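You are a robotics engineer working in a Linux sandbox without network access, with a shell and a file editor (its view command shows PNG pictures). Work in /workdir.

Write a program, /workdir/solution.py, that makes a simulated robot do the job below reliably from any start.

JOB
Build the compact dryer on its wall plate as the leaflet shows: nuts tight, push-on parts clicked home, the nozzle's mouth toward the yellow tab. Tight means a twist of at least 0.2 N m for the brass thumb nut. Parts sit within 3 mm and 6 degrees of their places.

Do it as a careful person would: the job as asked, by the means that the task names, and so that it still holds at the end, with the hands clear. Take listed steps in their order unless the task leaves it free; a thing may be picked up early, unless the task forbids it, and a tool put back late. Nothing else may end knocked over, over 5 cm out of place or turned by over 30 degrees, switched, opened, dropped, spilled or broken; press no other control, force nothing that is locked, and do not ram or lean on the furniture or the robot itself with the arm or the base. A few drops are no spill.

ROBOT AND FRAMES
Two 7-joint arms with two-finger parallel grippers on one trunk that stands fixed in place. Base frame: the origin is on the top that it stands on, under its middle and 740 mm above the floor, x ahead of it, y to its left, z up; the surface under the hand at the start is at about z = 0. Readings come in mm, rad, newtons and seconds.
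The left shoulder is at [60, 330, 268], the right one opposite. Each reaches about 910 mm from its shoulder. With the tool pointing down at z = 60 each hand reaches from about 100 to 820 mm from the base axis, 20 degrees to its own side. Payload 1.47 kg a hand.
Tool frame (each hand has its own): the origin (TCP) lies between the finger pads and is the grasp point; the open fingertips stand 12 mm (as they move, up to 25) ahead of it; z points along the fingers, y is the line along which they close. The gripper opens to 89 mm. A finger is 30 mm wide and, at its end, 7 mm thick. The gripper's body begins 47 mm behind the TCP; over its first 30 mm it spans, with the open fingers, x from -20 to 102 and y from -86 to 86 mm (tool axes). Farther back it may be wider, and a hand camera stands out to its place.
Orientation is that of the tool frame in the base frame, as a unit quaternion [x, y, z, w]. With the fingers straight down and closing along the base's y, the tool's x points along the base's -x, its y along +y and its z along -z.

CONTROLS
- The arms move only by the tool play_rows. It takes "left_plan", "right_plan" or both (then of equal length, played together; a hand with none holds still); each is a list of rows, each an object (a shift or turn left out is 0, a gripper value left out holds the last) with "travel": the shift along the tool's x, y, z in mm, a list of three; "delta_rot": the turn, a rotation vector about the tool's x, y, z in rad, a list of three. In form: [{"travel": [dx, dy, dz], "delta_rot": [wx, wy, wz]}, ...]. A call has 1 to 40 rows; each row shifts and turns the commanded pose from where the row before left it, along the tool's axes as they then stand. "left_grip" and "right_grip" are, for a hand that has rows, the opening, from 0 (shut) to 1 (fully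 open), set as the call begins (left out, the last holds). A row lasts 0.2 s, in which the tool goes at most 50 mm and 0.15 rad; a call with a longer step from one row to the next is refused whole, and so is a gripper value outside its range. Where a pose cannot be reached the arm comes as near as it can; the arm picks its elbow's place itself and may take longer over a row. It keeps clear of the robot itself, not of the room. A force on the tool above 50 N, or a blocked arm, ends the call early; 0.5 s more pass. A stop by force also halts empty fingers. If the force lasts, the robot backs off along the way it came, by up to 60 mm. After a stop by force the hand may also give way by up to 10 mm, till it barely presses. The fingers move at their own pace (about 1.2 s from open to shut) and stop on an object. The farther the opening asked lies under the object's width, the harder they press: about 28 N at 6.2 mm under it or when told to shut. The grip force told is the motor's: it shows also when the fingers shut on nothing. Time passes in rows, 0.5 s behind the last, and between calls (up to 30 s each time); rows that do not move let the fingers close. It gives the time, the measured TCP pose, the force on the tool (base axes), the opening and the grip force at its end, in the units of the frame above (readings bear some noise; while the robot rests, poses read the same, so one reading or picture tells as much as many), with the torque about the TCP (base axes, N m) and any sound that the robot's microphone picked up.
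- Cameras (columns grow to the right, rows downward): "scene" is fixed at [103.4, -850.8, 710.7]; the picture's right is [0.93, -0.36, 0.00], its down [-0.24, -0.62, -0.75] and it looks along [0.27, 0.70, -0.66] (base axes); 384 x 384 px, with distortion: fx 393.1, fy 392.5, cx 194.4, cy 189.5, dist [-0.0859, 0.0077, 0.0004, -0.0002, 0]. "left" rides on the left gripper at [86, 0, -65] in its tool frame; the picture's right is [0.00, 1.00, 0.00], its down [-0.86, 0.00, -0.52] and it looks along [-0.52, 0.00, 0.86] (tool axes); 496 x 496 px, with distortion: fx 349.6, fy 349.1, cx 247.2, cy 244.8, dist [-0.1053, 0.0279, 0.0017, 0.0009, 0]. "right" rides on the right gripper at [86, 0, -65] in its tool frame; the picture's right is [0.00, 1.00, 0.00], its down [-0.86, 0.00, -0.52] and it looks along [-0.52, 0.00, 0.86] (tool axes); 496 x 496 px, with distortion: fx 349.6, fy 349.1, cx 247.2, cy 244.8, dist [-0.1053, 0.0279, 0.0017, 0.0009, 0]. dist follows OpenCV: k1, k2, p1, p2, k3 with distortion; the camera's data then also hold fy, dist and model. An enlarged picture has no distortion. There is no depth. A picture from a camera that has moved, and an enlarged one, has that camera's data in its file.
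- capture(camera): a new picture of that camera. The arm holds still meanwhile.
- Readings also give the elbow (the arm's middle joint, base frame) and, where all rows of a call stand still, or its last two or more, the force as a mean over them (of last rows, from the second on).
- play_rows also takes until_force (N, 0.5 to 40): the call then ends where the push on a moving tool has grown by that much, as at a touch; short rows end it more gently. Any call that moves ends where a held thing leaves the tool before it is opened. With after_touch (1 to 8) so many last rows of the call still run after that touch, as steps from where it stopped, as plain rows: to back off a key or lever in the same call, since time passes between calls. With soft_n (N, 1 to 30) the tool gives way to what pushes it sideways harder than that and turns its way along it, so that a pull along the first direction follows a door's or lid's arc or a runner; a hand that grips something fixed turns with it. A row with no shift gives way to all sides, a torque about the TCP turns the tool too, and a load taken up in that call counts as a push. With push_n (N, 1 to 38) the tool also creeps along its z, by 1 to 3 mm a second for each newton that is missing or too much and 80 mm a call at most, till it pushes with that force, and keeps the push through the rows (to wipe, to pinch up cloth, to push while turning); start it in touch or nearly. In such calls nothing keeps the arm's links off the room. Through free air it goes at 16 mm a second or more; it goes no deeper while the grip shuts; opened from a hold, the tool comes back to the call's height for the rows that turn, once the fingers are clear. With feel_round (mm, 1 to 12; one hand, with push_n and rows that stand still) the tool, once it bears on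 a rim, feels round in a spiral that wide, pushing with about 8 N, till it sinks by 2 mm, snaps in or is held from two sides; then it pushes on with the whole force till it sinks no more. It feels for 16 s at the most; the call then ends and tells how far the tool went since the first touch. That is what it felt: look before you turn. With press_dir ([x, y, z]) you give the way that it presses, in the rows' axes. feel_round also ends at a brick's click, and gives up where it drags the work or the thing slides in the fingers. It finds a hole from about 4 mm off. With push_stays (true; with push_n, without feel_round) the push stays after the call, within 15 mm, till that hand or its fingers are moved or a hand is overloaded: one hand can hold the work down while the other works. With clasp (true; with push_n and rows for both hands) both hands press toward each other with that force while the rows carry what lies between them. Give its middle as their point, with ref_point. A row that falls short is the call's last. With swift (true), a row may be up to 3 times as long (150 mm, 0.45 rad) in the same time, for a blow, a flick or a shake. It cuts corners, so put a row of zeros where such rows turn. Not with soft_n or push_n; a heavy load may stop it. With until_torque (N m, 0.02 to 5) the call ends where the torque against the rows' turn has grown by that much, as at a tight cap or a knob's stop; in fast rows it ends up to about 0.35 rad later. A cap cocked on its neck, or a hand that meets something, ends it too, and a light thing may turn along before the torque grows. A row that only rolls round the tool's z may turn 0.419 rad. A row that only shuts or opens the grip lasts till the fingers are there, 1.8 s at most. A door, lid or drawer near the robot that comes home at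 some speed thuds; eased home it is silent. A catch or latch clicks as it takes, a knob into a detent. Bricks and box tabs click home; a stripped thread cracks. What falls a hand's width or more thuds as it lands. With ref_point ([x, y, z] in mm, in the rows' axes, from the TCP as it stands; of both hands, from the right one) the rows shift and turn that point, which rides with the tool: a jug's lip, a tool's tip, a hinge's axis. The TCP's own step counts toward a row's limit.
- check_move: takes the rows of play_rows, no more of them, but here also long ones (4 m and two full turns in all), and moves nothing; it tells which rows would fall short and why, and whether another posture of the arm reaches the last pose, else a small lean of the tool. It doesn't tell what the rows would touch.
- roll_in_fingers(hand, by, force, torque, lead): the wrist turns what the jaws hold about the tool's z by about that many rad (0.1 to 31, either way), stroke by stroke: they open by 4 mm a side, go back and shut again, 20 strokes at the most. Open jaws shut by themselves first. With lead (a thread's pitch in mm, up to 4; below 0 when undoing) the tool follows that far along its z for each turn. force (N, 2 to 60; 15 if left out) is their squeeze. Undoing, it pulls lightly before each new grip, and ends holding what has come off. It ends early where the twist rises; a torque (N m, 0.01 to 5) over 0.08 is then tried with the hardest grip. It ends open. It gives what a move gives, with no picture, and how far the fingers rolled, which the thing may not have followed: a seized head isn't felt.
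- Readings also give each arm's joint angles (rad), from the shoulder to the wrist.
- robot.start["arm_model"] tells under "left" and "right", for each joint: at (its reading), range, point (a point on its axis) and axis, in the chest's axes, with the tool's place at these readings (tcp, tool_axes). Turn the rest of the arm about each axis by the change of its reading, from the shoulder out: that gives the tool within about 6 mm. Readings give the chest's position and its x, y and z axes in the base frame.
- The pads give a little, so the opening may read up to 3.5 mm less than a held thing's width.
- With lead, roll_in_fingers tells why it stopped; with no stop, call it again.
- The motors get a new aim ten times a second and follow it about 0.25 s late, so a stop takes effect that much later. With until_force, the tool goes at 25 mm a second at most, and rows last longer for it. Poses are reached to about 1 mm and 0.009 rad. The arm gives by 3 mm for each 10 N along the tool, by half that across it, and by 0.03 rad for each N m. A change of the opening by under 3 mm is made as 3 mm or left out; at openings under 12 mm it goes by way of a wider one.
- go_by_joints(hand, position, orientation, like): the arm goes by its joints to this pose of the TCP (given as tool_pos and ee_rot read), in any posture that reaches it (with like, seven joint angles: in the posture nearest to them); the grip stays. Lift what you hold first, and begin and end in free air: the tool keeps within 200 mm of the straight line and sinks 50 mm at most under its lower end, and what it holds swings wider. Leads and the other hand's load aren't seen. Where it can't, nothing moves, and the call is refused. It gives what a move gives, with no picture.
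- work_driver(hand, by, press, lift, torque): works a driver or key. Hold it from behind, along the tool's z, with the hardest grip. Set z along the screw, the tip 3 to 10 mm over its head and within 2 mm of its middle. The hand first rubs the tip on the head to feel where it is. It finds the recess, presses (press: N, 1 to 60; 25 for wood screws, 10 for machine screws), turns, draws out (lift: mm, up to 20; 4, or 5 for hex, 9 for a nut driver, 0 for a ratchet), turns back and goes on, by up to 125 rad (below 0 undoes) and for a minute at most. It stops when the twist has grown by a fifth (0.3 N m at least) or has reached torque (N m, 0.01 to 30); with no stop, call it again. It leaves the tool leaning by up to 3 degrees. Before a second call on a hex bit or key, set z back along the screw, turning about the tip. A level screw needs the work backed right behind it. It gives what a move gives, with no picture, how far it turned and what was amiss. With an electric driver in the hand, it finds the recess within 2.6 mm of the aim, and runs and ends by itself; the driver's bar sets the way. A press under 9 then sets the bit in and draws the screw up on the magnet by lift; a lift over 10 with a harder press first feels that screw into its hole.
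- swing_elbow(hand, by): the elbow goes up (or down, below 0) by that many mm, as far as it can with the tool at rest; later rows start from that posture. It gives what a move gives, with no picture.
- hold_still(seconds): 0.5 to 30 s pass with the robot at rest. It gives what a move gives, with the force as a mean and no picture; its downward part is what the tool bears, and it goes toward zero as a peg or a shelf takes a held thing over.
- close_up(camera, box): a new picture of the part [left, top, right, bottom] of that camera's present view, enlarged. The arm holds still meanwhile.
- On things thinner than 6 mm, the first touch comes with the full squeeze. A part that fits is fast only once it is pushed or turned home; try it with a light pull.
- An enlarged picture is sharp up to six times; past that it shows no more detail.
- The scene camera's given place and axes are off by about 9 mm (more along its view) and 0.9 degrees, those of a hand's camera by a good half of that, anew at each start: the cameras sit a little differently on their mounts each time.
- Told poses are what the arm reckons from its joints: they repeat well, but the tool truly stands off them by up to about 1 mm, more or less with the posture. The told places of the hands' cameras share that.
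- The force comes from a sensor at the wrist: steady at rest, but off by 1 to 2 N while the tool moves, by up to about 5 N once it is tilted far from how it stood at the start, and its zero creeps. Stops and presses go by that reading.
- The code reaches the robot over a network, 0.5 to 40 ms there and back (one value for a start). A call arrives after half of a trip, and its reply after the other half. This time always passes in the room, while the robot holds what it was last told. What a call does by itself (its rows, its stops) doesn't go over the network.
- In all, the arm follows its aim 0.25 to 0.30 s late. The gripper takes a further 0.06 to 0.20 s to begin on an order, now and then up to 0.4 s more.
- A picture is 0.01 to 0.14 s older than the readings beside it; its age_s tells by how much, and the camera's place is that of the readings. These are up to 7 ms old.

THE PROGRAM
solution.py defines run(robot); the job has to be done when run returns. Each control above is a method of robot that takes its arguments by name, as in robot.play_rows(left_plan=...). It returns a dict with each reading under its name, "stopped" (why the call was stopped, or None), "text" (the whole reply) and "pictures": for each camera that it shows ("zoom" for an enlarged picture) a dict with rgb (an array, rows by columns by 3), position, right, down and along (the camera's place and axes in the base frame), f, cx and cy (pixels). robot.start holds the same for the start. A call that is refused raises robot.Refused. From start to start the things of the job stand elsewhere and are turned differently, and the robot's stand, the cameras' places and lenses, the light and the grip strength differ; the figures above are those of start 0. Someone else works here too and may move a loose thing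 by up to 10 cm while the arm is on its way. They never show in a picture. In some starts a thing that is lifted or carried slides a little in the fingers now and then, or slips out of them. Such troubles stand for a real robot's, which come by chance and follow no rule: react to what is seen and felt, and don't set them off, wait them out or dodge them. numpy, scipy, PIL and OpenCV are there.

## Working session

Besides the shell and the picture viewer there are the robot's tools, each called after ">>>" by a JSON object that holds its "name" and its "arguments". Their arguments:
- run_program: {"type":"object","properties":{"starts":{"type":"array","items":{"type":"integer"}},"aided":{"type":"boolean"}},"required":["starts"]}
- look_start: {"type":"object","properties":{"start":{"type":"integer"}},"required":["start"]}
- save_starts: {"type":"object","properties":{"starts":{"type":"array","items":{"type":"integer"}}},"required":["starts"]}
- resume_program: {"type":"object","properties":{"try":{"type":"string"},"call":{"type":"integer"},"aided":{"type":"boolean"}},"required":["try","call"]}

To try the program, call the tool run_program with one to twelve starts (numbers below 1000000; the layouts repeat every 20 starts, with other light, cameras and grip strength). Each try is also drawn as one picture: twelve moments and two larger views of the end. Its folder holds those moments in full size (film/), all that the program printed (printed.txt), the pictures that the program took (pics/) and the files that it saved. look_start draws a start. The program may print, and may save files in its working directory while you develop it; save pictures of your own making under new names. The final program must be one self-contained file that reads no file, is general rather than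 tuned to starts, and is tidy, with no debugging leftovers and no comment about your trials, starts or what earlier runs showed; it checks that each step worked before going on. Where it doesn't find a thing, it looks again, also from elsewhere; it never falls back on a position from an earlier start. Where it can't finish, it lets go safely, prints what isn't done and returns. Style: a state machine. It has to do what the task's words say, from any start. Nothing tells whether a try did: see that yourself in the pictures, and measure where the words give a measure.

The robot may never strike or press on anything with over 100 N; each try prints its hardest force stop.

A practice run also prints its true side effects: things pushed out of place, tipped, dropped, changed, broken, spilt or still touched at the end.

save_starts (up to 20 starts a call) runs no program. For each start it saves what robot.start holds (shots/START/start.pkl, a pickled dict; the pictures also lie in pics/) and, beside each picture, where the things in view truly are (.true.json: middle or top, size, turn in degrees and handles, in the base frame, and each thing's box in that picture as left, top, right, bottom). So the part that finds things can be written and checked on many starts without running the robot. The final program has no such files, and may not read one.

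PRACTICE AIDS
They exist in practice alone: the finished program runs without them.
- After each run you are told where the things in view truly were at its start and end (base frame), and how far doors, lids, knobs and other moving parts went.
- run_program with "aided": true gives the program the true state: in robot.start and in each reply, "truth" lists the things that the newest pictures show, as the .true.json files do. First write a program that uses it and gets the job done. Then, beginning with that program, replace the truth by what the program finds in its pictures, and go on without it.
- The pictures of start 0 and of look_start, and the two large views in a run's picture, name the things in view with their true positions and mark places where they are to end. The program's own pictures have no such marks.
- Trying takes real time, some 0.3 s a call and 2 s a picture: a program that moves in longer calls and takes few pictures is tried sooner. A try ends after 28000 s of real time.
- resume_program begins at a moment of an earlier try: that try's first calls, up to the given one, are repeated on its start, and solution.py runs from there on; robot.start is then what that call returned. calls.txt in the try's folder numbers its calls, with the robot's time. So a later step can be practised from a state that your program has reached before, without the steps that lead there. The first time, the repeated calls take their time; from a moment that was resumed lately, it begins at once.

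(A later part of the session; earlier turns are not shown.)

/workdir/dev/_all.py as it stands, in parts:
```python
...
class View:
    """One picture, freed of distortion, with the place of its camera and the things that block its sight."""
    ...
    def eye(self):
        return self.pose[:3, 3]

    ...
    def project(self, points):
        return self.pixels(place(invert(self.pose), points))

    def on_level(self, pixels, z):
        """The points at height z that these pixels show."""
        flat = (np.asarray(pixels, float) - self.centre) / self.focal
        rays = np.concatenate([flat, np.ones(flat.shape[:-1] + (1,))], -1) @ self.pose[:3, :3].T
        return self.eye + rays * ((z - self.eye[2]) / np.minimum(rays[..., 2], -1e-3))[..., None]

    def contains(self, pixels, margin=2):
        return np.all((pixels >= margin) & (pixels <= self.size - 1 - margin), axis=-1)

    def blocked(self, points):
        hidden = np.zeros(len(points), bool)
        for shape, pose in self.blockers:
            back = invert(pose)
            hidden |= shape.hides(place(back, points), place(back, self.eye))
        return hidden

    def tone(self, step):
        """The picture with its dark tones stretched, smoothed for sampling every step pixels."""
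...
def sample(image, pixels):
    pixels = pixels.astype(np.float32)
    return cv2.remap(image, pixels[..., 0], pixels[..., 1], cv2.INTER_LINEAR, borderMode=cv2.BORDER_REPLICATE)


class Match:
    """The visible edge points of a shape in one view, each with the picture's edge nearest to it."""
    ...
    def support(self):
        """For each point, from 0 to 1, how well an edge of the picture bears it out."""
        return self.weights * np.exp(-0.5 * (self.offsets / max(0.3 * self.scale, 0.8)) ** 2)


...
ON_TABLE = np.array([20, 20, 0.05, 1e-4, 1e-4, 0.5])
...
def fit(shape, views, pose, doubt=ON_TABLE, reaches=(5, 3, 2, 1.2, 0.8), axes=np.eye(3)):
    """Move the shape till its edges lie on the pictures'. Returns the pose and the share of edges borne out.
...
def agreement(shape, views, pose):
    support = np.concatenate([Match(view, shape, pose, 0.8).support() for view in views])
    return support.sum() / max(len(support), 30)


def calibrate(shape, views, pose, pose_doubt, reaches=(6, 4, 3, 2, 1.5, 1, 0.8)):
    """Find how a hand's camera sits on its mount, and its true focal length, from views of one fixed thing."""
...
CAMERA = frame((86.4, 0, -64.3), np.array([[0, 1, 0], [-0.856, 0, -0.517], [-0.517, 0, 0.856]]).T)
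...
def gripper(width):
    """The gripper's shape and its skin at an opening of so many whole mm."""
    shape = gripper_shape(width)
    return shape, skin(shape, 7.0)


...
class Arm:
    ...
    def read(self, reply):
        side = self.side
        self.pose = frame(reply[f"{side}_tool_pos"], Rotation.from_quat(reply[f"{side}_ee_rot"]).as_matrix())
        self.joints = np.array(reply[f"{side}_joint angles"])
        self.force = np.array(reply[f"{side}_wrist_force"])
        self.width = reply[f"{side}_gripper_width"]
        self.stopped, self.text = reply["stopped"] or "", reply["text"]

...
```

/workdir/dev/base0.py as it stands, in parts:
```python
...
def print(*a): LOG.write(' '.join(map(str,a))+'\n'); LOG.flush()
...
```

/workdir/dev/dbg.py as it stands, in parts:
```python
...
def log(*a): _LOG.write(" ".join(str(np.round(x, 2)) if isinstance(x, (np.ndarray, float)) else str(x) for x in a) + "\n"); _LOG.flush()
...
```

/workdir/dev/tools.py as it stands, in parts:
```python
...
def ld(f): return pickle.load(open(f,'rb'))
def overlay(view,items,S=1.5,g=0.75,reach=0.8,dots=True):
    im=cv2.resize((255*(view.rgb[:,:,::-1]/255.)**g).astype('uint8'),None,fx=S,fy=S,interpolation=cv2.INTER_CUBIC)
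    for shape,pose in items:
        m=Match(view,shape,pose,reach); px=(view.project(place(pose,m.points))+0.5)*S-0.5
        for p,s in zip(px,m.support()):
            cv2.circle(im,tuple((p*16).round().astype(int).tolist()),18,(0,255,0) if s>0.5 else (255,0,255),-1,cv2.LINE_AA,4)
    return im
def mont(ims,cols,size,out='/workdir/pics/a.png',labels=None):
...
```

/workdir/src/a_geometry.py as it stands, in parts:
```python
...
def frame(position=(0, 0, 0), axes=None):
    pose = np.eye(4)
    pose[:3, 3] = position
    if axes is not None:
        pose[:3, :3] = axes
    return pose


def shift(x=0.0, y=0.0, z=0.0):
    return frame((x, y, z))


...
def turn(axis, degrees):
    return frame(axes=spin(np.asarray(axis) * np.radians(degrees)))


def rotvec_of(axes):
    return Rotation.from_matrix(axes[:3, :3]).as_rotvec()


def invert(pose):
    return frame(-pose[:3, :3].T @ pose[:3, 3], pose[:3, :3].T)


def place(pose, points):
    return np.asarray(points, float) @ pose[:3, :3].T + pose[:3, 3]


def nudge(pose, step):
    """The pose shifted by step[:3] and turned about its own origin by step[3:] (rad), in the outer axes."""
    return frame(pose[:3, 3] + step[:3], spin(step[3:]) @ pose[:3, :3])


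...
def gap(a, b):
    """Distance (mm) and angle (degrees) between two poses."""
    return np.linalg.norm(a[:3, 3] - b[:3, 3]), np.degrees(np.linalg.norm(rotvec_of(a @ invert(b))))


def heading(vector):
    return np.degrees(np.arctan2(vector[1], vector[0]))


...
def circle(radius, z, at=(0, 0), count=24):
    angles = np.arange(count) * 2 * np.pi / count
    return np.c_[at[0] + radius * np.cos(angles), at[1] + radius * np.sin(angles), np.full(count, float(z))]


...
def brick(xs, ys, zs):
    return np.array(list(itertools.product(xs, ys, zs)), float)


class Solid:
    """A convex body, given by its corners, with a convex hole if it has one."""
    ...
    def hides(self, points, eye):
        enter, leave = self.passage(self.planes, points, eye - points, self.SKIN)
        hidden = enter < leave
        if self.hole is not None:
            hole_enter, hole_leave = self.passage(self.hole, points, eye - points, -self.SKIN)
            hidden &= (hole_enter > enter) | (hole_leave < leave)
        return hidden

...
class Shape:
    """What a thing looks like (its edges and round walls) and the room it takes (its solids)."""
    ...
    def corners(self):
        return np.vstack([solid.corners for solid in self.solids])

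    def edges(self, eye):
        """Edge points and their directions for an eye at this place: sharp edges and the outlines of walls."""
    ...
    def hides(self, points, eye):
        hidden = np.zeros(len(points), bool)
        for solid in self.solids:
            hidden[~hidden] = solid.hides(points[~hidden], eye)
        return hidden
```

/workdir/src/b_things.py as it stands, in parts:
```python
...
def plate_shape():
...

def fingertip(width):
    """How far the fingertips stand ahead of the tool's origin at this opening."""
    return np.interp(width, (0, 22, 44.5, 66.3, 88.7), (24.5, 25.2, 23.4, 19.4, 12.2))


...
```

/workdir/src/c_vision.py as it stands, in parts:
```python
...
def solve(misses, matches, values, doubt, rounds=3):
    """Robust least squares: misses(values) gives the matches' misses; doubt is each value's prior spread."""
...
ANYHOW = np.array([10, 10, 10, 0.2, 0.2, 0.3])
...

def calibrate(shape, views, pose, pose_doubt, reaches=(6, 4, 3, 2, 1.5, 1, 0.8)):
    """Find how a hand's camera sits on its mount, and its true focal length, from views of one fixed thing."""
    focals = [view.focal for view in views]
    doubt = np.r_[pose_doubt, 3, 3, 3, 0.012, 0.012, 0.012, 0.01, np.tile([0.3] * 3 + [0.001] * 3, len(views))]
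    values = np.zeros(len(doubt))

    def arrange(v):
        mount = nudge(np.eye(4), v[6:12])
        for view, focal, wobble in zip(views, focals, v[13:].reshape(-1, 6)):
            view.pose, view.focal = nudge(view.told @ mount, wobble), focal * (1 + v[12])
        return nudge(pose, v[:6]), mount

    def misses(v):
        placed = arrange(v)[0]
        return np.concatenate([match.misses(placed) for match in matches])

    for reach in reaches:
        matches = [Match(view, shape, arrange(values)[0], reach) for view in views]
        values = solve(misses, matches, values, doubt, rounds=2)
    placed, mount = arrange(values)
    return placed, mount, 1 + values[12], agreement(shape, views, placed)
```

```bash
cd /workdir; cat > dev/data.py <<'E'
exec(open('/workdir/dev/tools.py').read())
SHORT={'white capacitor':'capacitor','fan motor':'motor','black fan housing':'housing','blue timer':'timer','green terminal block':'terminal','red fuse carrier':'fuse','orange fan':'fan','brass thumb nut':'nut','yellow air filter':'filter','brown heater':'heater','white dryer cover':'cover','air nozzle':'nozzle','teal button cap':'button','dryer wall plate':'plate','dryer leaflet':'leaflet'}
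def truth(start):
    L=start%20; out={}
    def add(t):
        if t['name'] in SHORT: out[(SHORT[t['name']],tuple(t['centre']))]=dict(t,kind=SHORT[t['name']])
    for f in glob.glob(f'/workdir/shots/{L}/pics/*.true.json'):
        for t in json.load(open(f))['things']: add(t)
    for f in glob.glob('/workdir/runs/010_start*/survey.pkl'):
        if int(f.split('start')[1].split('/')[0])%20==L:
            for k,s,p,pic,tr in ld(f):
                if k=='wide':
                    for t in tr: add(t)
    return list(out.values())
def pic(f):
    p=json.load(open(f[:-4]+'.json')); p['rgb']=cv2.imread(f)[:,:,::-1].copy(); return p
def views_of(run,first=False):
    out=[]
    for f in sorted(glob.glob(f'/workdir/runs/{run}/pics/*.png')):
        if '/000_' in f and not first or 'scene' in f: continue
        v=View(pic(f)); v.file=f; v.kind=f.split('_')[-1][:-4]; v.tool=v.told@invert(CAMERA); v.blockers=[(gripper(89)[0],v.tool)]; out.append(v)
    return out
RUNS=['009_start0']+[f'010_start{k}' for k in range(20,30)]
def startof(run): return int(run.split('start')[1])
E
cat > dev/m_col.py <<'E'
exec(open('/workdir/dev/data.py').read())
rows={}
crops=[]
for run in RUNS:
    T=truth(startof(run))
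    for v in views_of(run):
        if v.kind=='zoom' or v.eye[2]<500: continue
        rgb=v.rgb.astype(np.float32)
        c=rgb[60:320].reshape(-1,3); wood=c[(c[:,0]>1.1*c[:,1])&(c[:,1]>1.2*c[:,2])]; w=np.median(wood,0)
        rows.setdefault('wood',[]).append(w)
        for t in T:
            p=np.array([[*t['centre'][:2],t['foot_top_z'][1]]],float)
            px=v.project(p)[0]
            if not v.contains(px,25) or v.blocked(p)[0] or t['kind'] in('leaflet',): continue
            x,y=px.round().astype(int); r=int(min(t['size'][:2])/2/1.5*0.7)
            crops.append((t['kind'],v.rgb[y-24:y+24,x-24:x+24,::-1]))
            rows.setdefault(t['kind'],[]).append(np.median(rgb[y-r:y+r+1,x-r:x+r+1].reshape(-1,3),0)/w)
w=np.array(rows['wood']); print('wood',w.min(0),w.max(0),(w/w[:,1:2]).min(0),(w/w[:,1:2]).max(0))
ims=[]
for k in rows:
    if k=='wood': continue
    a=np.array(rows[k]); u=np.log(a[:,0]/a[:,1]); b=np.log(a[:,2]/a[:,1]); l=np.log(a.mean(1))
    print(f'{k:10s} n={len(a)} r/g {np.percentile(u,[0,10,50,90,100])} b/g {np.percentile(b,[0,10,50,90,100])} l {np.percentile(l,[0,10,50,90,100])}')
    c=[i for kk,i in crops if kk==k][:20]
    if k not in('plate','cover'): ims.append(np.hstack(c+[c[0]*0]*(20-len(c))))
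cv2.imwrite('pics/a.png',cv2.resize(np.vstack(ims),None,fx=2,fy=2,interpolation=cv2.INTER_CUBIC))
E
python3 dev/m_col.py
```

```text
wood [114.  95.  65.] [201. 168. 111.] [1.15 1.   0.62] [1.24 1.   0.75]
heater     n=18 r/g [-0.23  0.09  0.28  0.3   0.31] b/g [-0.09 -0.09 -0.05  0.13  0.38] l [-0.63 -0.49 -0.43 -0.25 -0.14]
cover      n=17 r/g [nan nan nan nan nan] b/g [nan nan nan nan nan] l [nan nan nan nan nan]
nozzle     n=15 r/g [-0.29 -0.27 -0.19 -0.17 -0.12] b/g [0.32 0.36 0.39 0.41 0.43] l [-0.06 -0.03  0.11  0.19  0.27]
capacitor  n=13 r/g [-0.27 -0.25 -0.18 -0.04 -0.01] b/g [-0.    0.07  0.37  0.42  0.43] l [-0.96 -0.87 -0.84 -0.19 -0.09]
fuse       n=14 r/g [0.61 0.98 1.11 1.24 1.38] b/g [0.05 0.21 0.28 0.33 0.37] l [-0.8  -0.69 -0.44 -0.26 -0.17]
plate      n=15 r/g [nan nan nan nan nan] b/g [nan nan nan nan nan] l [nan nan nan nan nan]
button     n=14 r/g [-1.59 -1.41 -1.22 -0.86 -0.82] b/g [0.31 0.36 0.4  0.43 0.45] l [-0.26 -0.23 -0.16 -0.06  0.02]
housing    n=13 r/g [-0.22 -0.2  -0.17 -0.15 -0.14] b/g [0.28 0.29 0.33 0.4  0.42] l [-1.47 -1.38 -1.22 -1.16 -1.13]
timer      n=15 r/g [-0.91 -0.87 -0.83 -0.69 -0.46] b/g [0.71 0.95 1.04 1.18 1.19] l [-0.15 -0.12 -0.07  0.01  0.1 ]
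terminal   n=15 r/g [-1.42 -1.22 -1.12 -0.83 -0.07] b/g [-0.41 -0.33 -0.28 -0.2   0.29] l [-1.5  -0.57 -0.33 -0.23 -0.22]
fan        n=12 r/g [0.58 0.64 0.76 0.92 1.01] b/g [-0.71 -0.26 -0.15  0.04  0.04] l [-1.21 -1.1  -0.91 -0.76 -0.73]
nut        n=26 r/g [-0.05 -0.02  0.04  0.1   0.16] b/g [-0.92 -0.89 -0.74 -0.38 -0.18] l [-0.78 -0.44 -0.26 -0.01  0.14]
filter     n=14 r/g [-0.08 -0.08 -0.05 -0.04 -0.02] b/g [-0.96 -0.92 -0.9  -0.84 -0.83] l [-0.08 -0.07 -0.04  0.01  0.01]
motor      n=10 r/g [0.04 0.04 0.08 0.14 0.17] b/g [0.13 0.13 0.15 0.21 0.23] l [-0.22 -0.21 -0.01  0.09  0.15]
numpy/_core/fromnumeric.py:3860: RuntimeWarning: Mean of empty slice.
  return _methods._mean(a, axis=axis, dtype=dtype,
numpy/_core/_methods.py:136: RuntimeWarning: invalid value encountered in divide
  ret = um.true_divide(
```

View /workdir/pics/a.png

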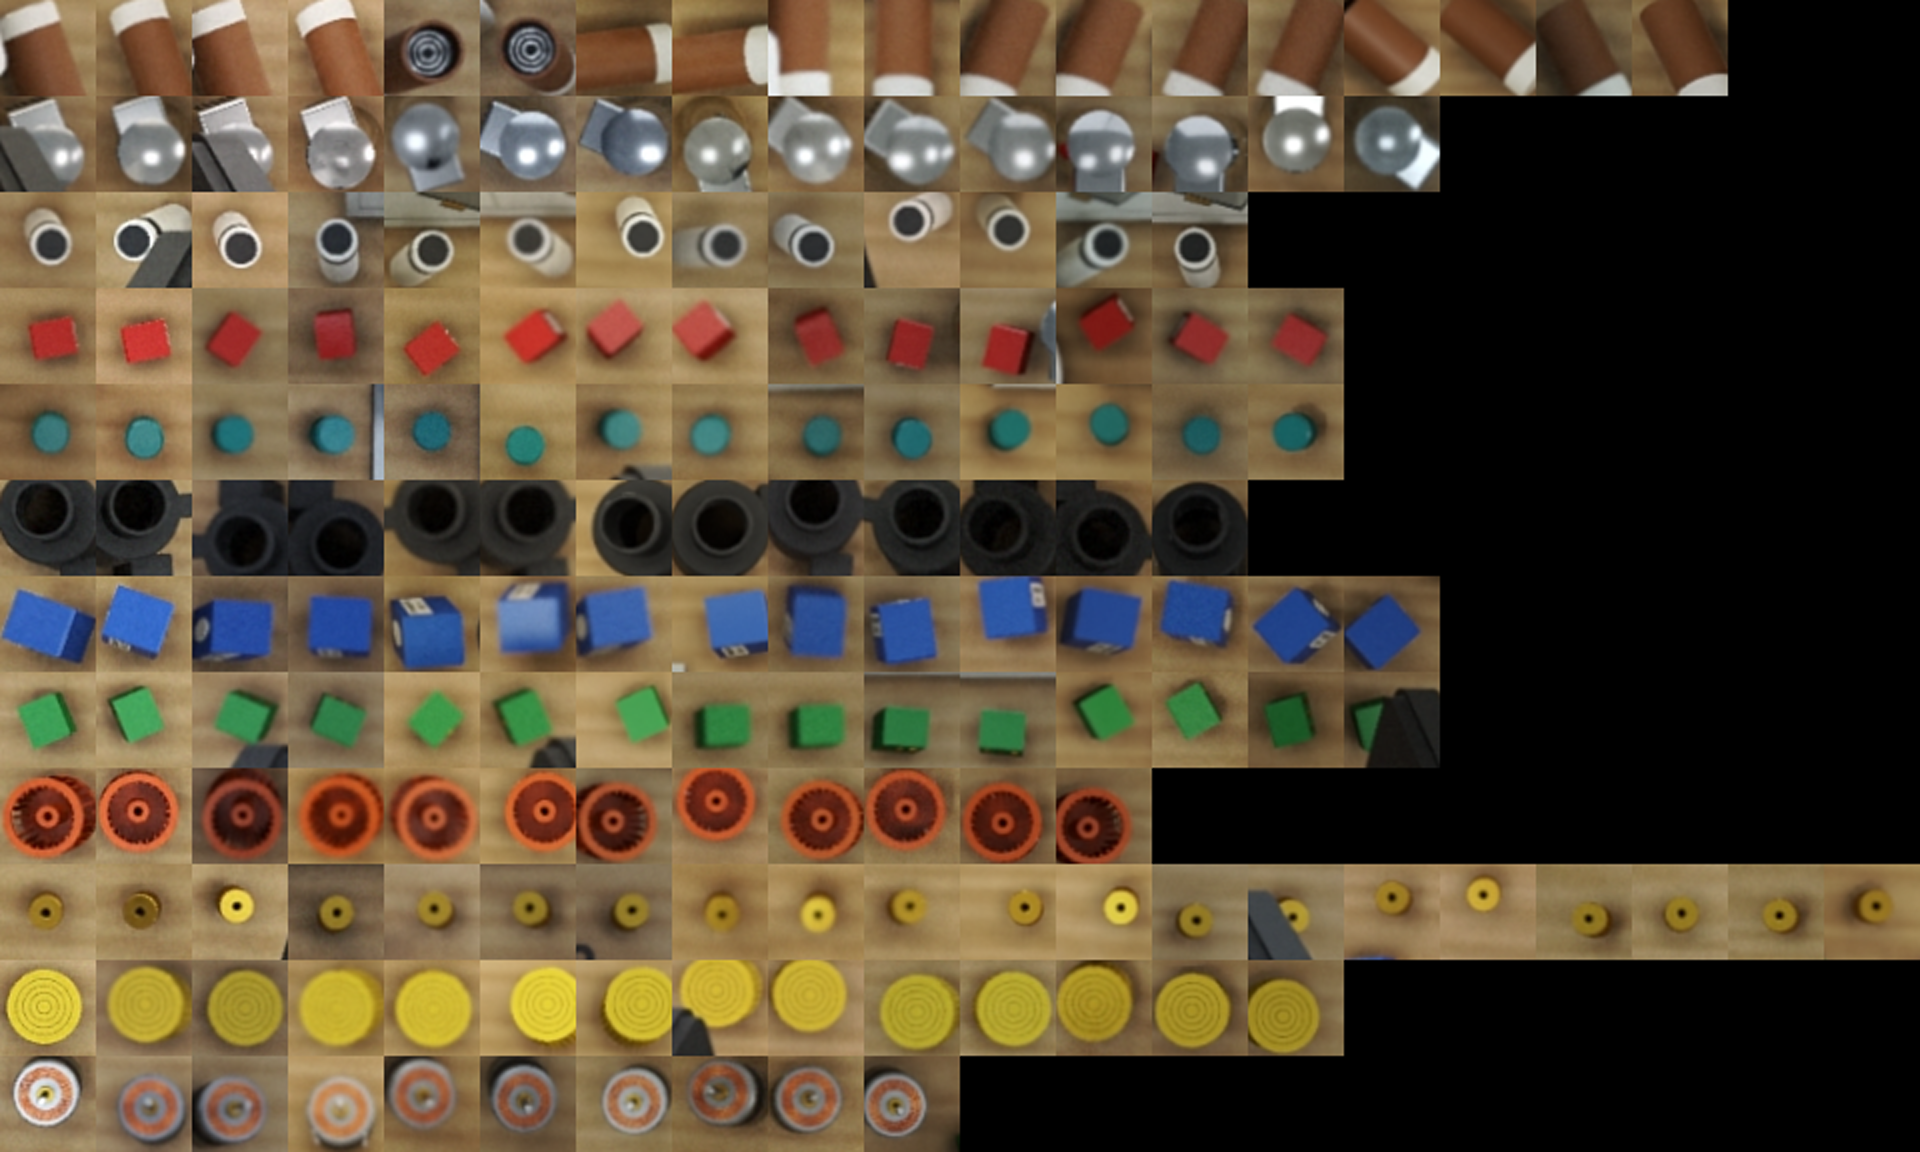

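```bash
cd /workdir; cat > src/d_search.py <<'E'

# ---------------------------------------------------------------------------
# Finding things: by their colours first, then by their edges
# ---------------------------------------------------------------------------

# Each colour as log(red / green) and log(blue / green), counted from the table's wood.
HUES = {"wood": (0.03, 0.0), "pale": (-0.19, 0.38), "brown": (0.3, -0.06), "orange": (0.72, -0.18), "red": (1.0, 0.28),
        "yellow": (0.0, -0.72), "green": (-1.0, -0.28), "teal": (-1.0, 0.4), "blue": (-0.7, 0.95)}
COLOURS = [*HUES, "dark"]


def wood_colour(view):
    """The mean colour of the table's wood as this camera sees it."""
    rgb = cv2.blur(view.rgb, (5, 5)).reshape(-1, 3).astype(float)
    return np.median(rgb[(rgb[:, 0] > 1.05 * rgb[:, 1]) & (rgb[:, 1] > 1.15 * rgb[:, 2]) & (rgb[:, 1] > 40)], axis=0)


def colour_map(view, wood):
    """For each pixel, the index of its colour in COLOURS."""
    light = np.log((cv2.GaussianBlur(view.rgb.astype(np.float32), (0, 0), 0.8) + 2) / (wood + 2).astype(np.float32))
    hue = light[..., ::2] - light[..., 1:2]
    labels = np.argmin([np.square(hue - np.float32(mark)).sum(2) for mark in HUES.values()], axis=0)
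    brightest = light.max(2)
    labels[(brightest < -1.4) | (labels == COLOURS.index("pale")) & (brightest < -0.5)] = COLOURS.index("dark")
    return labels


def coloured(labels, colours):
    return np.isin(labels, [COLOURS.index(colour) for colour in colours])


def silhouette(view, things, margin=0):
    """The pixels that the things cover, and so many more round them."""
    mask = np.zeros(view.size[::-1], np.uint8)
    for shape, pose in things:
        for solid in shape.solids:
            local = place(invert(view.pose) @ pose, solid.corners)
            if local[:, 2].max() > 5:
                local[:, 2] = local[:, 2].clip(5)
                outline = cv2.convexHull(view.pixels(local).clip(-9000, 9000).round().astype(np.int32))
                cv2.fillConvexPoly(mask, outline, 1)
    return cv2.distanceTransform(1 - mask, cv2.DIST_L2, 3) <= margin


def peaks(mask, width, least):
    """The middles (pixels) of the places where the mask fills most of a window that wide, best first."""
    share = cv2.GaussianBlur(mask.astype(np.float32), (0, 0), 0.35 * width)
    found = []
    while share.max() > least and len(found) < 4:
        row, column = np.unravel_index(share.argmax(), share.shape)
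        found.append(np.array([column, row], float))
        cv2.circle(share, (int(column), int(row)), int(1.2 * width), 0, -1)
    return found


def edge_maps(view, step):
    """The picture shrunk by step: for each of eight directions, how clear an edge across it is."""
    size = np.ceil(view.size / step).astype(int)
    grid = np.dstack(np.meshgrid(np.arange(size[0]), np.arange(size[1]))) * step
    down, right = np.gradient(sample(view.tone(step), grid), axis=(0, 1))
    slopes = np.array([np.linalg.norm(right * np.cos(angle) + down * np.sin(angle), axis=2)
                       for angle in np.arange(8) * np.pi / 8])
    return np.tanh((2 * (slopes - 0.7 * np.roll(slopes, 4, axis=0)) - Match.FAINT).clip(0) / Match.CLEAR)


def scan(shape, view, poses, grain, spread):
    """Slide each pose over the table, in steps of grain up to spread; returns (score, best pose) for each."""
    step = max(1.0, grain * view.focal / np.linalg.norm(view.eye - poses[0][:3, 3]))
    reach = int(spread / grain) + 1
    maps = np.pad(edge_maps(view, step), ((0, 0), (reach + 1, reach + 1), (reach + 1, reach + 1)), constant_values=0.3)
    windows = np.lib.stride_tricks.sliding_window_view(maps, (2 * reach + 1,) * 2, axis=(1, 2))
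    results = []
    for pose in poses:
        eye = place(invert(pose), view.eye)
        points, tangents = shape.edges(eye)
        some = slice(None, None, len(points) // 260 + 1)
        shown = ~shape.hides(points[some], eye)
        world = place(pose, points[some][shown])
        pixels = view.project(world)
        along = view.project(world + 0.1 * tangents[some][shown] @ pose[:3, :3].T) - pixels
        inside = view.contains(pixels)
        direction = (np.arctan2(-along[:, 0], along[:, 1]) * 8 / np.pi).round().astype(int) % 8
        columns, rows = (pixels[inside] / step).round().astype(int).T + 1
        score = (windows[direction[inside], rows, columns] - 0.3).sum(0)
        best = np.array(np.unravel_index(score.argmax(), score.shape))[::-1]
        middle = world.mean(0)
        moved = view.on_level(view.project(middle) + (best - reach) * step, middle[2]) - middle
        results.append((score.max(), shift(*moved) @ pose))
    return results


def locate(shape, views, rests, middle, spread=None, tries=5):
    """The resting pose near the middle (a point on the table) that the pictures bear out best, and how well.

    rests lists the ways in which the thing can rest, each with the turn after which it looks the same again.
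    """
    radius = np.ptp(shape.corners(), axis=0).max() / 2
    grain = max(0.7, radius / 28)
    poses = [shift(*middle) @ turn(Z, yaw) @ rest for rest, period in rests for yaw in range(0, period, 5)]
    chosen = []
    for _, pose in sorted(scan(shape, views[0], poses, grain, spread or 18 * grain), key=lambda entry: -entry[0]):
        if len(chosen) < tries and all(gap(pose, other)[1] > 14 for other in chosen):
            chosen.append(pose)
    reaches = [reach for reach in (12, 8, 5, 3, 2, 1.2, 0.8) if reach < 3 * grain]
    fits = [fit(shape, views, pose, reaches=reaches) for pose in chosen]
    return max(fits, key=lambda entry: evidence(shape, views, entry[0]))


def evidence(shape, views, pose):
    """The edge points borne out, less a price for each that should show."""
    return sum((Match(view, shape, pose, 0.8).support() - 0.4).sum() for view in views)
E
cat > dev/m_lab.py <<'E'
exec(open('/workdir/dev/data.py').read())
PAL={'wood':(110,150,180),'pale':(230,230,230),'brown':(20,60,120),'orange':(0,128,255),'red':(0,0,255),'yellow':(0,255,255),'green':(0,200,0),'teal':(160,160,0),'blue':(255,0,0),'dark':(0,0,0)}
pal=np.array([PAL[c] for c in COLOURS],'uint8')
ims=[]
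for run in RUNS:
    vs=[v for v in views_of(run) if v.kind!='zoom' and v.eye[2]>500 and abs(v.eye[1])<200]
    for v in vs[:2 if run[-2:] in('23','22','28','24') else 1]:
        ims.append(pal[colour_map(v,wood_colour(v))])
mont(ims[:15],5,400)
E
python3 dev/m_lab.py
```

```text
(no output)
```

View /workdir/pics/a.png

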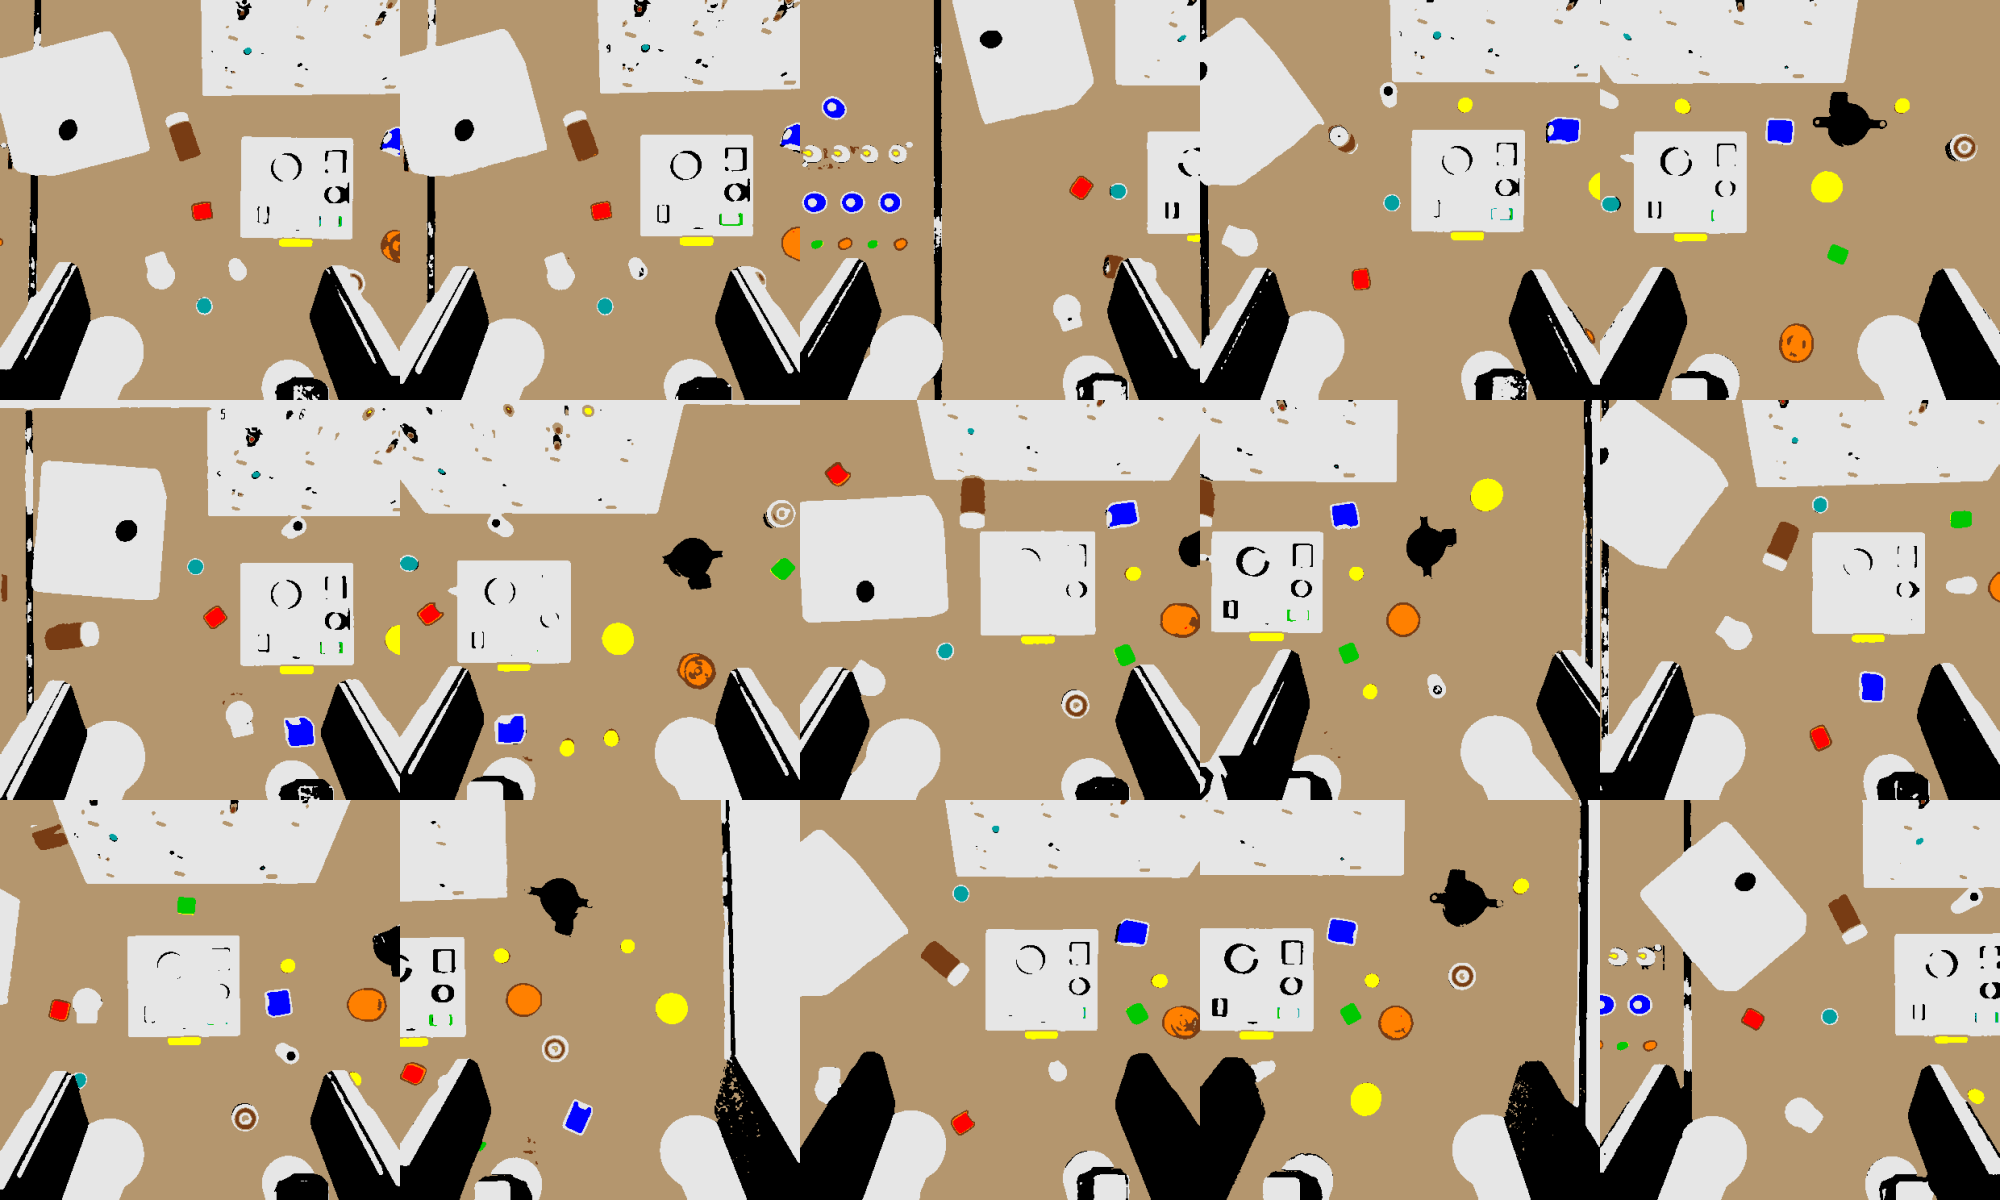

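```bash
cd /workdir; python3 - <<'E'
s=open('src/d_search.py').read()
a=s.index('def peaks('); b=s.index('def edge_maps(')
s=s[:a]+'''class Spot:
    """A patch of a picture that isn't bare table: its middle, the widest disc (mm) that fits in, and its colours."""

    def __init__(self, view, labels, core, depth):
        rows, columns = np.nonzero(core)
        self.pixel = np.array([columns.mean(), rows.mean()])
        self.girth = 2 * depth * place(invert(view.pose), view.on_level(self.pixel, 20))[2] / view.focal
        self.patch = cv2.distanceTransform(np.uint8(~core), cv2.DIST_L2, 3) < 0.8 * depth
        self.shares = np.bincount(labels[self.patch], minlength=len(COLOURS)) / self.patch.sum()

    def share(self, colours):
        return sum(self.shares[COLOURS.index(colour)] for colour in colours)


def spots(view, labels, known):
    """The patches that neither the table nor the known things account for, widest first."""
    mask = cv2.morphologyEx(np.uint8(labels > 0), cv2.MORPH_CLOSE, np.ones((3, 3)))
    holes = ndimage.label(mask == 0)[0]
    mask[np.bincount(holes.ravel())[holes] < 400] = 1
    mask[silhouette(view, [*known, *view.blockers], 5) | (view.rgb.max(2) == 0)] = 0
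    found = []
    while len(found) < 60:
        depth = cv2.distanceTransform(np.pad(mask, 1), cv2.DIST_L2, 5)[1:-1, 1:-1]
        if depth.max() < 4:
            break
        cores = ndimage.label(depth > 0.8 * depth.max())[0]
        found.append(Spot(view, labels, cores == cores.flat[depth.argmax()], depth.max()))
        mask[cv2.dilate(np.uint8(found[-1].patch), np.ones((5, 5))) > 0] = 0
    return found


'''+s[b:]
open('src/d_search.py','w').write(s)
s=open('src/b_things.py').read()
s=s.replace('''def fingertip(''','''def robot_shape(bases):
    """The trunk and the feet of the arms, in the base frame."""
    shape = Shape()
    shape.solids += [Solid(np.vstack([circle(54, z) for z in (0, 100)])), Solid(brick((-60, 68), (-48, 48), (100, 140)))]
    for base in bases:
        shape.solids += [Solid(np.vstack([circle(66, z, base) for z in (0, 14)])),
                         Solid(np.vstack([circle(50, z, base) for z in (0, 200)]))]
    return shape


def fingertip(''')
open('src/b_things.py','w').write(s)
E
cat > dev/m_cal2.py <<'E'
exec(open('/workdir/dev/data.py').read())
import time
PL=plate_shape(); ROB=(robot_shape([(60,330),(60,-330)]),np.eye(4)); cal={}
for run in RUNS[1:]:
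    T=truth(startof(run)); vs=views_of(run); tp=[t for t in T if t['kind']=='plate'][0]
    side=None; groups={}
    for v in vs:
        if v.kind!='zoom': side=v.kind
        groups.setdefault(side,[]).append(v)
    for side,g in groups.items():
        wide=[v for v in g if v.kind!='zoom' and abs(v.eye[1])<200]; cv=[v for v in g if v.kind=='zoom' and v.eye[2]<480]
        if not wide or not cv: continue
        v=wide[0]; t0=time.time(); lab=colour_map(v,wood_colour(v)); best=(None,0); res=[]
        for s in spots(v,lab,[ROB]):
            if s.girth>120:
                P,a=locate(PL,[v],[(np.eye(4),360)],v.on_level(s.pixel,0)); res.append((round(s.girth),round(a,2)))
                if a>best[1]: best=(P,a)
        P=best[0]; t1=time.time()
        if best[1]<0.4: P=shift(tp['centre'][0]+8,tp['centre'][1],0)
        err=P[:2,3]-(tp['centre'][0]+8,tp['centre'][1])
        P0,a=fit(PL,cv,P,reaches=(12,8,5))
        P2,M,z,a=calibrate(PL,cv,P0,ON_TABLE); cal[run,side]=(M,z,P2)
        print(run[-2:],side[0],res,'err',err,f'{t1-t0:.1f}s | n',len(cv),'cal',P2[:2,3]-(tp['centre'][0]+8,tp['centre'][1]),round(heading(P2[:3,0]),2),'M',M[:3,3],np.degrees(rotvec_of(M)),round(z,4),'ag',round(a,2),np.array([agreement(PL,[w],P2) for w in cv]),f'{time.time()-t1:.1f}s')
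pickle.dump(cal,open('dev/cal.pkl','wb'))
E
python3 dev/m_cal2.py
```

```text
20 l [(228, np.float64(0.32)), (185, np.float64(0.78)), (165, np.float64(0.28))] err [-3.71 -0.9 ] 1.7s | n 5 cal [-1.29 -0.44] -0.53 M [-0.1   0.22  2.35] [ 0.25 -0.02  0.41] 0.9979 ag 0.55 [0.51 0.54 0.44 0.79 0.48] 0.9s
21 l [(202, np.float64(0.28)), (150, np.float64(0.4))] err [279.35  72.92] 1.1s | n 4 cal [284.37  72.08] 87.82 M [ 0.02 -0.04  0.06] [0.05 0.05 0.02] 1.0006 ag 0.38 [0.   0.38 0.   0.  ] 0.1s
22 l [(189, np.float64(0.79)), (184, np.float64(0.28)), (146, np.float64(0.26))] err [0.02 0.7 ] 1.7s | n 5 cal [-0.82 -0.12] -0.07 M [ 0.06 -3.51  1.65] [-0.53  0.06 -0.33] 0.9929 ag 0.78 [0.78 0.77 0.81 0.74 0.79] 0.8s
22 r [(186, np.float64(0.75)), (149, np.float64(0.35))] err [ 1.79 -0.81] 1.1s | n 5 cal [0.34 0.8 ] -0.29 M [ 0.66 -0.76  5.39] [-0.12 -0.4  -0.03] 0.994 ag 0.67 [0.79 0.7  0.35 0.73 0.78] 0.9s
23 l [(227, np.float64(0.28)), (208, np.float64(0.27)), (178, np.float64(0.72))] err [-8.62  0.11] 1.8s | n 5 cal [-5.87  0.85] -0.47 M [-1.54  1.26 -2.88] [0.4  0.3  0.66] 1.0022 ag 0.27 [0.39 0.23 0.14 0.35 0.23] 0.8s
23 r [(203, np.float64(0.26)), (179, np.float64(0.7))] err [ 0.37 -0.88] 1.2s | n 5 cal [0.4  0.77] -0.06 M [ 0.85 -1.19  4.3 ] [-0.14 -0.4  -0.11] 0.9957 ag 0.7 [0.74 0.66 0.72 0.67 0.72] 0.9s
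24 l [(217, np.float64(0.3)), (190, np.float64(0.53)), (146, np.float64(0.32))] err [2.16 5.47] 1.6s | n 5 cal [2.54 4.19] -0.18 M [-1.41  2.72  2.2 ] [0.53 0.42 0.64] 1.0008 ag 0.33 [0.4  0.29 0.18 0.47 0.32] 0.8s
24 r [(186, np.float64(0.76)), (147, np.float64(0.29))] err [  4.5  -11.19] 1.1s | n 5 cal [  4.57 -10.56] -0.05 M [ 1.2   1.91 -0.8 ] [ 0.27 -0.31 -0.17] 0.9931 ag 0.29 [0.18 0.77 0.14 0.21 0.15] 0.9s
25 l [(198, np.float64(0.19)), (186, np.float64(0.76)), (154, np.float64(0.26))] err [-1.17 -3.08] 1.6s | n 5 cal [-0.54 -0.93] -0.67 M [ 0.67  0.14 -0.47] [ 0.01 -0.4   0.2 ] 0.9986 ag 0.55 [0.71 0.67 0.4  0.64 0.36] 0.9s
26 l [(187, np.float64(0.81)), (149, np.float64(0.3))] err [-6.27  3.64] 1.0s | n 5 cal [-3.93  1.87] -0.47 M [-0.09  0.13  2.49] [0.3  0.06 0.81] 0.9913 ag 0.48 [0.79 0.38 0.42 0.42 0.39] 0.8s
26 r [(146, np.float64(0.16)), (135, np.float64(0.36))] err [0. 0.] 1.0s | n 4 cal [ 0.46 -1.57] -1.04 M [ 1.88  1.74 -2.13] [ 0.08 -0.28  0.52] 1.0037 ag 0.26 [0.29 0.24 0.22 0.29] 0.6s
27 r [(178, np.float64(0.3)), (139, np.float64(0.17))] err [0. 0.] 1.1s | n 3 cal [-0.51  0.14] -0.03 M [0.22 2.42 0.71] [ 0.3  -0.41  0.58] 0.9935 ag 0.79 [0.81 0.75 0.8 ] 0.5s
28 l [(186, np.float64(0.78)), (161, np.float64(0.33)), (137, np.float64(0.32))] err [ 6.76 -2.  ] 1.6s | n 5 cal [ 3.73 -1.06] -0.14 M [-0.59 -1.55  2.33] [-0.46  0.09 -0.2 ] 0.9875 ag 0.39 [0.41 0.29 0.25 0.7  0.27] 0.9s
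28 r [(189, np.float64(0.65)), (135, np.float64(0.3))] err [10.72  8.23] 1.1s | n 5 cal [9.46 4.66] -1.1 M [-0.51  0.94 -4.49] [0.15 0.06 0.78] 1.0127 ag 0.27 [0.24 0.39 0.3  0.22 0.2 ] 0.9s
29 l [(209, np.float64(0.25)), (180, np.float64(0.75)), (157, np.float64(0.3))] err [-1.82 -2.04] 1.6s | n 5 cal [-0.55 -0.02] 0.29 M [ 0.7  -0.98  0.51] [ 0.07 -0.16 -0.29] 0.993 ag 0.72 [0.73 0.71 0.76 0.67 0.74] 0.8s
29 r [(183, np.float64(0.71)), (160, np.float64(0.34))] err [-2.06  6.2 ] 1.1s | n 5 cal [-1.88  3.85] -0.46 M [ 0.84  1.95 -3.1 ] [ 0.36  0.1  -0.17] 0.9998 ag 0.4 [0.51 0.71 0.32 0.35 0.16] 0.8s
```

```bash
cd /workdir; python3 - <<'E'
s=open('src/d_search.py').read()
a=s.index('def locate('); 
s=s[:a]+'''def track(shape, views, pose, spread=5.0, doubt=ON_TABLE):
    """Find again a thing that has shifted by up to spread from this pose. Returns its pose and its agreement."""
    pose = scan(shape, views[0], [pose], 0.8, spread)[0][1]
    return fit(shape, views, pose, doubt, (2.5, 1.6, 1.2, 0.8))


def locate(shape, views, rests, middle, spread=None, tries=5):
    """The resting pose near the middle (a point on the table) that the pictures bear out best, and how well.

    rests lists the ways in which the thing can rest, each with the turn after which it looks the same again.
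    """
    grain = max(0.7, np.ptp(shape.corners(), axis=0).max() / 56)
    poses = [shift(*middle) @ turn(Z, yaw) @ rest for rest, period in rests for yaw in range(0, period, 5)]
    chosen = []
    for _, pose in sorted(scan(shape, views[0], poses, grain, spread or 18 * grain), key=lambda entry: -entry[0]):
        if len(chosen) < tries and all(gap(pose, other)[1] > 14 for other in chosen):
            chosen.append(pose)
    fits = [track(shape, views, fit(shape, views, pose, reaches=grain * np.array([2.5, 1.8, 1.2]))[0], 2 * grain)
            for pose in chosen]
    return max(fits, key=lambda entry: evidence(shape, views, entry[0]))


def evidence(shape, views, pose):
    """The edge points borne out, less a price for each that should show."""
    return sum((Match(view, shape, pose, 0.8).support() - 0.4).sum() for view in views)


def calibrate(shape, views, pose):
    """Find how a hand's camera sits on its mount, and its true focal length, from views of one fixed thing.

    Returns the thing's pose, the camera's offset, the factor on its focal length, and the agreement reached.
    """
    focals = [view.focal for view in views]
    doubt = np.r_[ON_TABLE, 3, 3, 3, 0.012, 0.012, 0.012, 0.01, np.tile([0.3] * 3 + [0.001] * 3, len(views))]
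    values = np.zeros(len(doubt))

    def arrange(v):
        mount = nudge(np.eye(4), v[6:12])
        for view, focal, wobble in zip(views, focals, v[13:].reshape(-1, 6)):
            view.pose, view.focal = nudge(view.told @ mount, wobble), focal * (1 + v[12])
        return nudge(pose, v[:6]), mount

    def misses(v):
        placed = arrange(v)[0]
        return np.concatenate([match.misses(placed) for match in matches])

    matches = []
    for view in views:
        alone = track(shape, [view], track(shape, [view], pose, 25, ANYHOW)[0], 4, ANYHOW)[0]
        matches.append(Match(view, shape, alone, 1.0))
    for span in (100, 20, 6):
        for match in matches:
            match.span = span
        values = solve(misses, matches, values, doubt, rounds=2)
    for reach in (1.5, 1.0, 0.8):
        matches = [Match(view, shape, arrange(values)[0], reach) for view in views]
        values = solve(misses, matches, values, doubt, rounds=2)
    placed, mount = arrange(values)
    return placed, mount, 1 + values[12], agreement(shape, views, placed)
'''
open('src/d_search.py','w').write(s)
s=open('src/c_vision.py').read()
s=s[:s.index('def calibrate(')].rstrip()+'\n'
open('src/c_vision.py','w').write(s)
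s=open('dev/m_cal2.py').read()
s=s.replace("P0,a=fit(PL,cv,P,reaches=(12,8,5))\n        ","").replace("calibrate(PL,cv,P0,ON_TABLE)","calibrate(PL,cv,P)").replace("best[1]<0.4","best[1]<0.5").replace("round(a,2)))","float(round(a,2))))")
open('dev/m_cal2.py','w').write(s)
E
python3 dev/m_cal2.py
```

```text
20 l [(228, 0.32), (185, 0.78), (165, 0.29)] err [-3.71 -0.91] 2.8s | n 5 cal [-0.54 -0.35] 0.13 M [-1.71 -1.14  3.1 ] [ 0.28  0.29 -0.18] 0.9945 ag 0.8 [0.81 0.79 0.81 0.8  0.8 ] 1.2s
21 l [(202, 0.33), (150, 0.4)] err [0. 0.] 1.6s | n 4 cal [-0.02  0.21] -0.12 M [2.13 2.33 2.32] [0.5  0.18 0.23] 0.9959 ag 0.74 [0.75 0.73 0.75 0.75] 0.9s
22 l [(189, 0.79), (184, 0.28), (146, 0.28)] err [0.02 0.7 ] 2.5s | n 5 cal [-0.83 -0.12] -0.07 M [ 0.06 -3.54  1.69] [-0.53  0.06 -0.33] 0.993 ag 0.78 [0.79 0.77 0.81 0.74 0.79] 1.1s
22 r [(186, 0.75), (149, 0.35)] err [ 1.78 -0.81] 1.7s | n 5 cal [-0.29  0.87] -0.08 M [-0.56 -1.03  5.5 ] [-0.15 -0.31 -0.21] 0.9937 ag 0.76 [0.79 0.7  0.78 0.74 0.78] 1.2s
23 l [(227, 0.3), (208, 0.27), (178, 0.72)] err [-8.63  0.11] 2.7s | n 5 cal [-0.06  0.03] 0.16 M [-1.86 -4.8   2.72] [ 0.36  0.21 -0.12] 1.0059 ag 0.62 [0.79 0.58 0.53 0.75 0.48] 1.2s
23 r [(203, 0.27), (179, 0.7)] err [ 0.37 -0.88] 1.8s | n 5 cal [0.39 0.78] -0.08 M [ 0.88 -1.2   4.19] [-0.15 -0.41 -0.09] 0.9961 ag 0.7 [0.74 0.66 0.72 0.67 0.72] 1.2s
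24 l [(217, 0.3), (190, 0.53), (146, 0.31)] err [2.15 5.49] 2.5s | n 5 cal [ 0.02 -0.23] 0.79 M [ 2.09  2.17 -4.2 ] [-0.1   0.56 -0.41] 1.0329 ag 0.45 [0.58 0.35 0.41 0.54 0.38] 1.2s
24 r [(186, 0.76), (147, 0.3)] err [  4.5  -11.21] 1.8s | n 5 cal [ 0.64 -0.37] -0.06 M [-8.8   5.29  2.38] [ 0.33 -0.28 -0.09] 0.9938 ag 0.79 [0.83 0.77 0.8  0.76 0.8 ] 1.2s
25 l [(198, 0.24), (186, 0.76), (154, 0.29)] err [-1.17 -3.08] 2.5s | n 5 cal [ 0.01 -0.37] -0.21 M [-1.86  0.04  0.5 ] [ 0.   -0.16 -0.21] 0.9955 ag 0.7 [0.71 0.68 0.73 0.65 0.72] 1.1s
26 l [(187, 0.81), (149, 0.32)] err [-6.27  3.64] 1.6s | n 5 cal [-2.24  0.11] -0.22 M [ 0.27 -2.48  1.72] [0.19 0.15 0.6 ] 0.9922 ag 0.76 [0.79 0.76 0.77 0.72 0.78] 1.2s
26 r [(146, 0.15), (135, 0.36)] err [0. 0.] 1.6s | n 4 cal [0.01 0.26] -0.12 M [4.2  5.32 6.33] [-0.69 -0.24 -0.7 ] 0.9707 ag 0.53 [0.8  0.49 0.43 0.41] 0.9s
27 r [(178, 0.3), (139, 0.14)] err [0. 0.] 1.7s | n 3 cal [-0.49  0.14] 0.0 M [0.1  2.46 0.64] [ 0.3  -0.39  0.55] 0.9934 ag 0.79 [0.81 0.75 0.8 ] 0.7s
28 l [(186, 0.78), (161, 0.19), (137, 0.32)] err [ 6.76 -2.  ] 2.4s | n 5 cal [0.32 0.47] -0.17 M [-2.12  2.5  -0.46] [-0.42 -0.02 -0.25] 0.995 ag 0.75 [0.76 0.73 0.79 0.71 0.76] 1.2s
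28 r [(189, 0.66), (135, 0.32)] err [10.72  8.22] 1.6s | n 5 cal [ 0.25 -0.46] -0.14 M [5.12 2.16 8.85] [-0.46  0.02 -0.69] 0.9967 ag 0.76 [0.8  0.71 0.78 0.75 0.75] 1.2s
29 l [(209, 0.23), (180, 0.75), (157, 0.3)] err [-1.82 -2.04] 2.4s | n 5 cal [-0.56 -0.01] 0.28 M [ 0.74 -1.07  0.65] [ 0.06 -0.16 -0.28] 0.993 ag 0.72 [0.73 0.71 0.76 0.67 0.74] 1.1s
29 r [(183, 0.71), (160, 0.34)] err [-2.07  6.2 ] 1.6s | n 5 cal [0.23 0.39] -0.17 M [ 4.9  -1.2  -2.68] [ 0.28  0.03 -0.53] 0.9912 ag 0.8 [0.82 0.75 0.82 0.8  0.8 ] 1.1s
```

```bash
cd /workdir; cat > dev/m_cal3.py <<'E'
exec(open('/workdir/dev/data.py').read())
PL=plate_shape(); ims=[]
for run,sd in (('010_start24','left'),('010_start23','left'),('010_start26','right')):
    T=truth(startof(run)); vs=views_of(run); tp=[t for t in T if t['kind']=='plate'][0]; side=None
    P=shift(tp['centre'][0]+8,tp['centre'][1],0)
    for v in vs:
        if v.kind!='zoom': side=v.kind
        if side==sd and v.kind=='zoom' and v.eye[2]<480:
            A,a=track(PL,[v],P,25,ANYHOW); B,b=track(PL,[v],A,4,ANYHOW); print(run,round(a,2),round(b,2),B[:3,3]-P[:3,3],np.degrees(rotvec_of(B)))
            ims.append(overlay(v,[(PL,B)],1))
mont(ims[:14],5,400)
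E
python3 dev/m_cal3.py
```

```text
010_start24 0.4 0.4 [7.82 1.83 1.41] [-3.05 -0.67 -0.01]
010_start24 0.38 0.63 [ 4.86 -7.19  7.46] [ 0.23 -0.51  0.07]
010_start24 0.43 0.43 [-2.36 -5.58  1.1 ] [-0.34  0.33  0.24]
010_start24 0.36 0.56 [4.32 7.19 6.05] [0.02 0.   0.13]
010_start24 0.39 0.4 [-1.07  4.42 -0.89] [ 0.34 -1.58  0.27]
010_start23 0.79 0.79 [-4.14  6.17  7.14] [ 0.55 -0.13  0.01]
010_start23 0.29 0.38 [-0.32  4.79  0.56] [ 0.37 -0.25 -0.07]
010_start23 0.36 0.5 [5.12 1.17 4.27] [ 1.   -1.35 -0.06]
010_start23 0.41 0.48 [-3.15 -0.43  7.77] [ 0.94 -1.73 -0.29]
010_start23 0.32 0.44 [ 0.62 -4.76  1.7 ] [ 1.17 -1.32  0.18]
010_start26 0.8 0.8 [ 2.35  8.85 -7.72] [ 0.3  -0.5  -0.65]
010_start26 0.28 0.39 [ 8.88  4.5  -3.95] [ 0.15 -0.81 -0.66]
010_start26 0.44 0.46 [ 5.03 -6.92 -3.29] [-1.37  0.61 -0.73]
010_start26 0.36 0.41 [-7.24 -3.67 -3.02] [ 0.64  1.55 -0.47]
```

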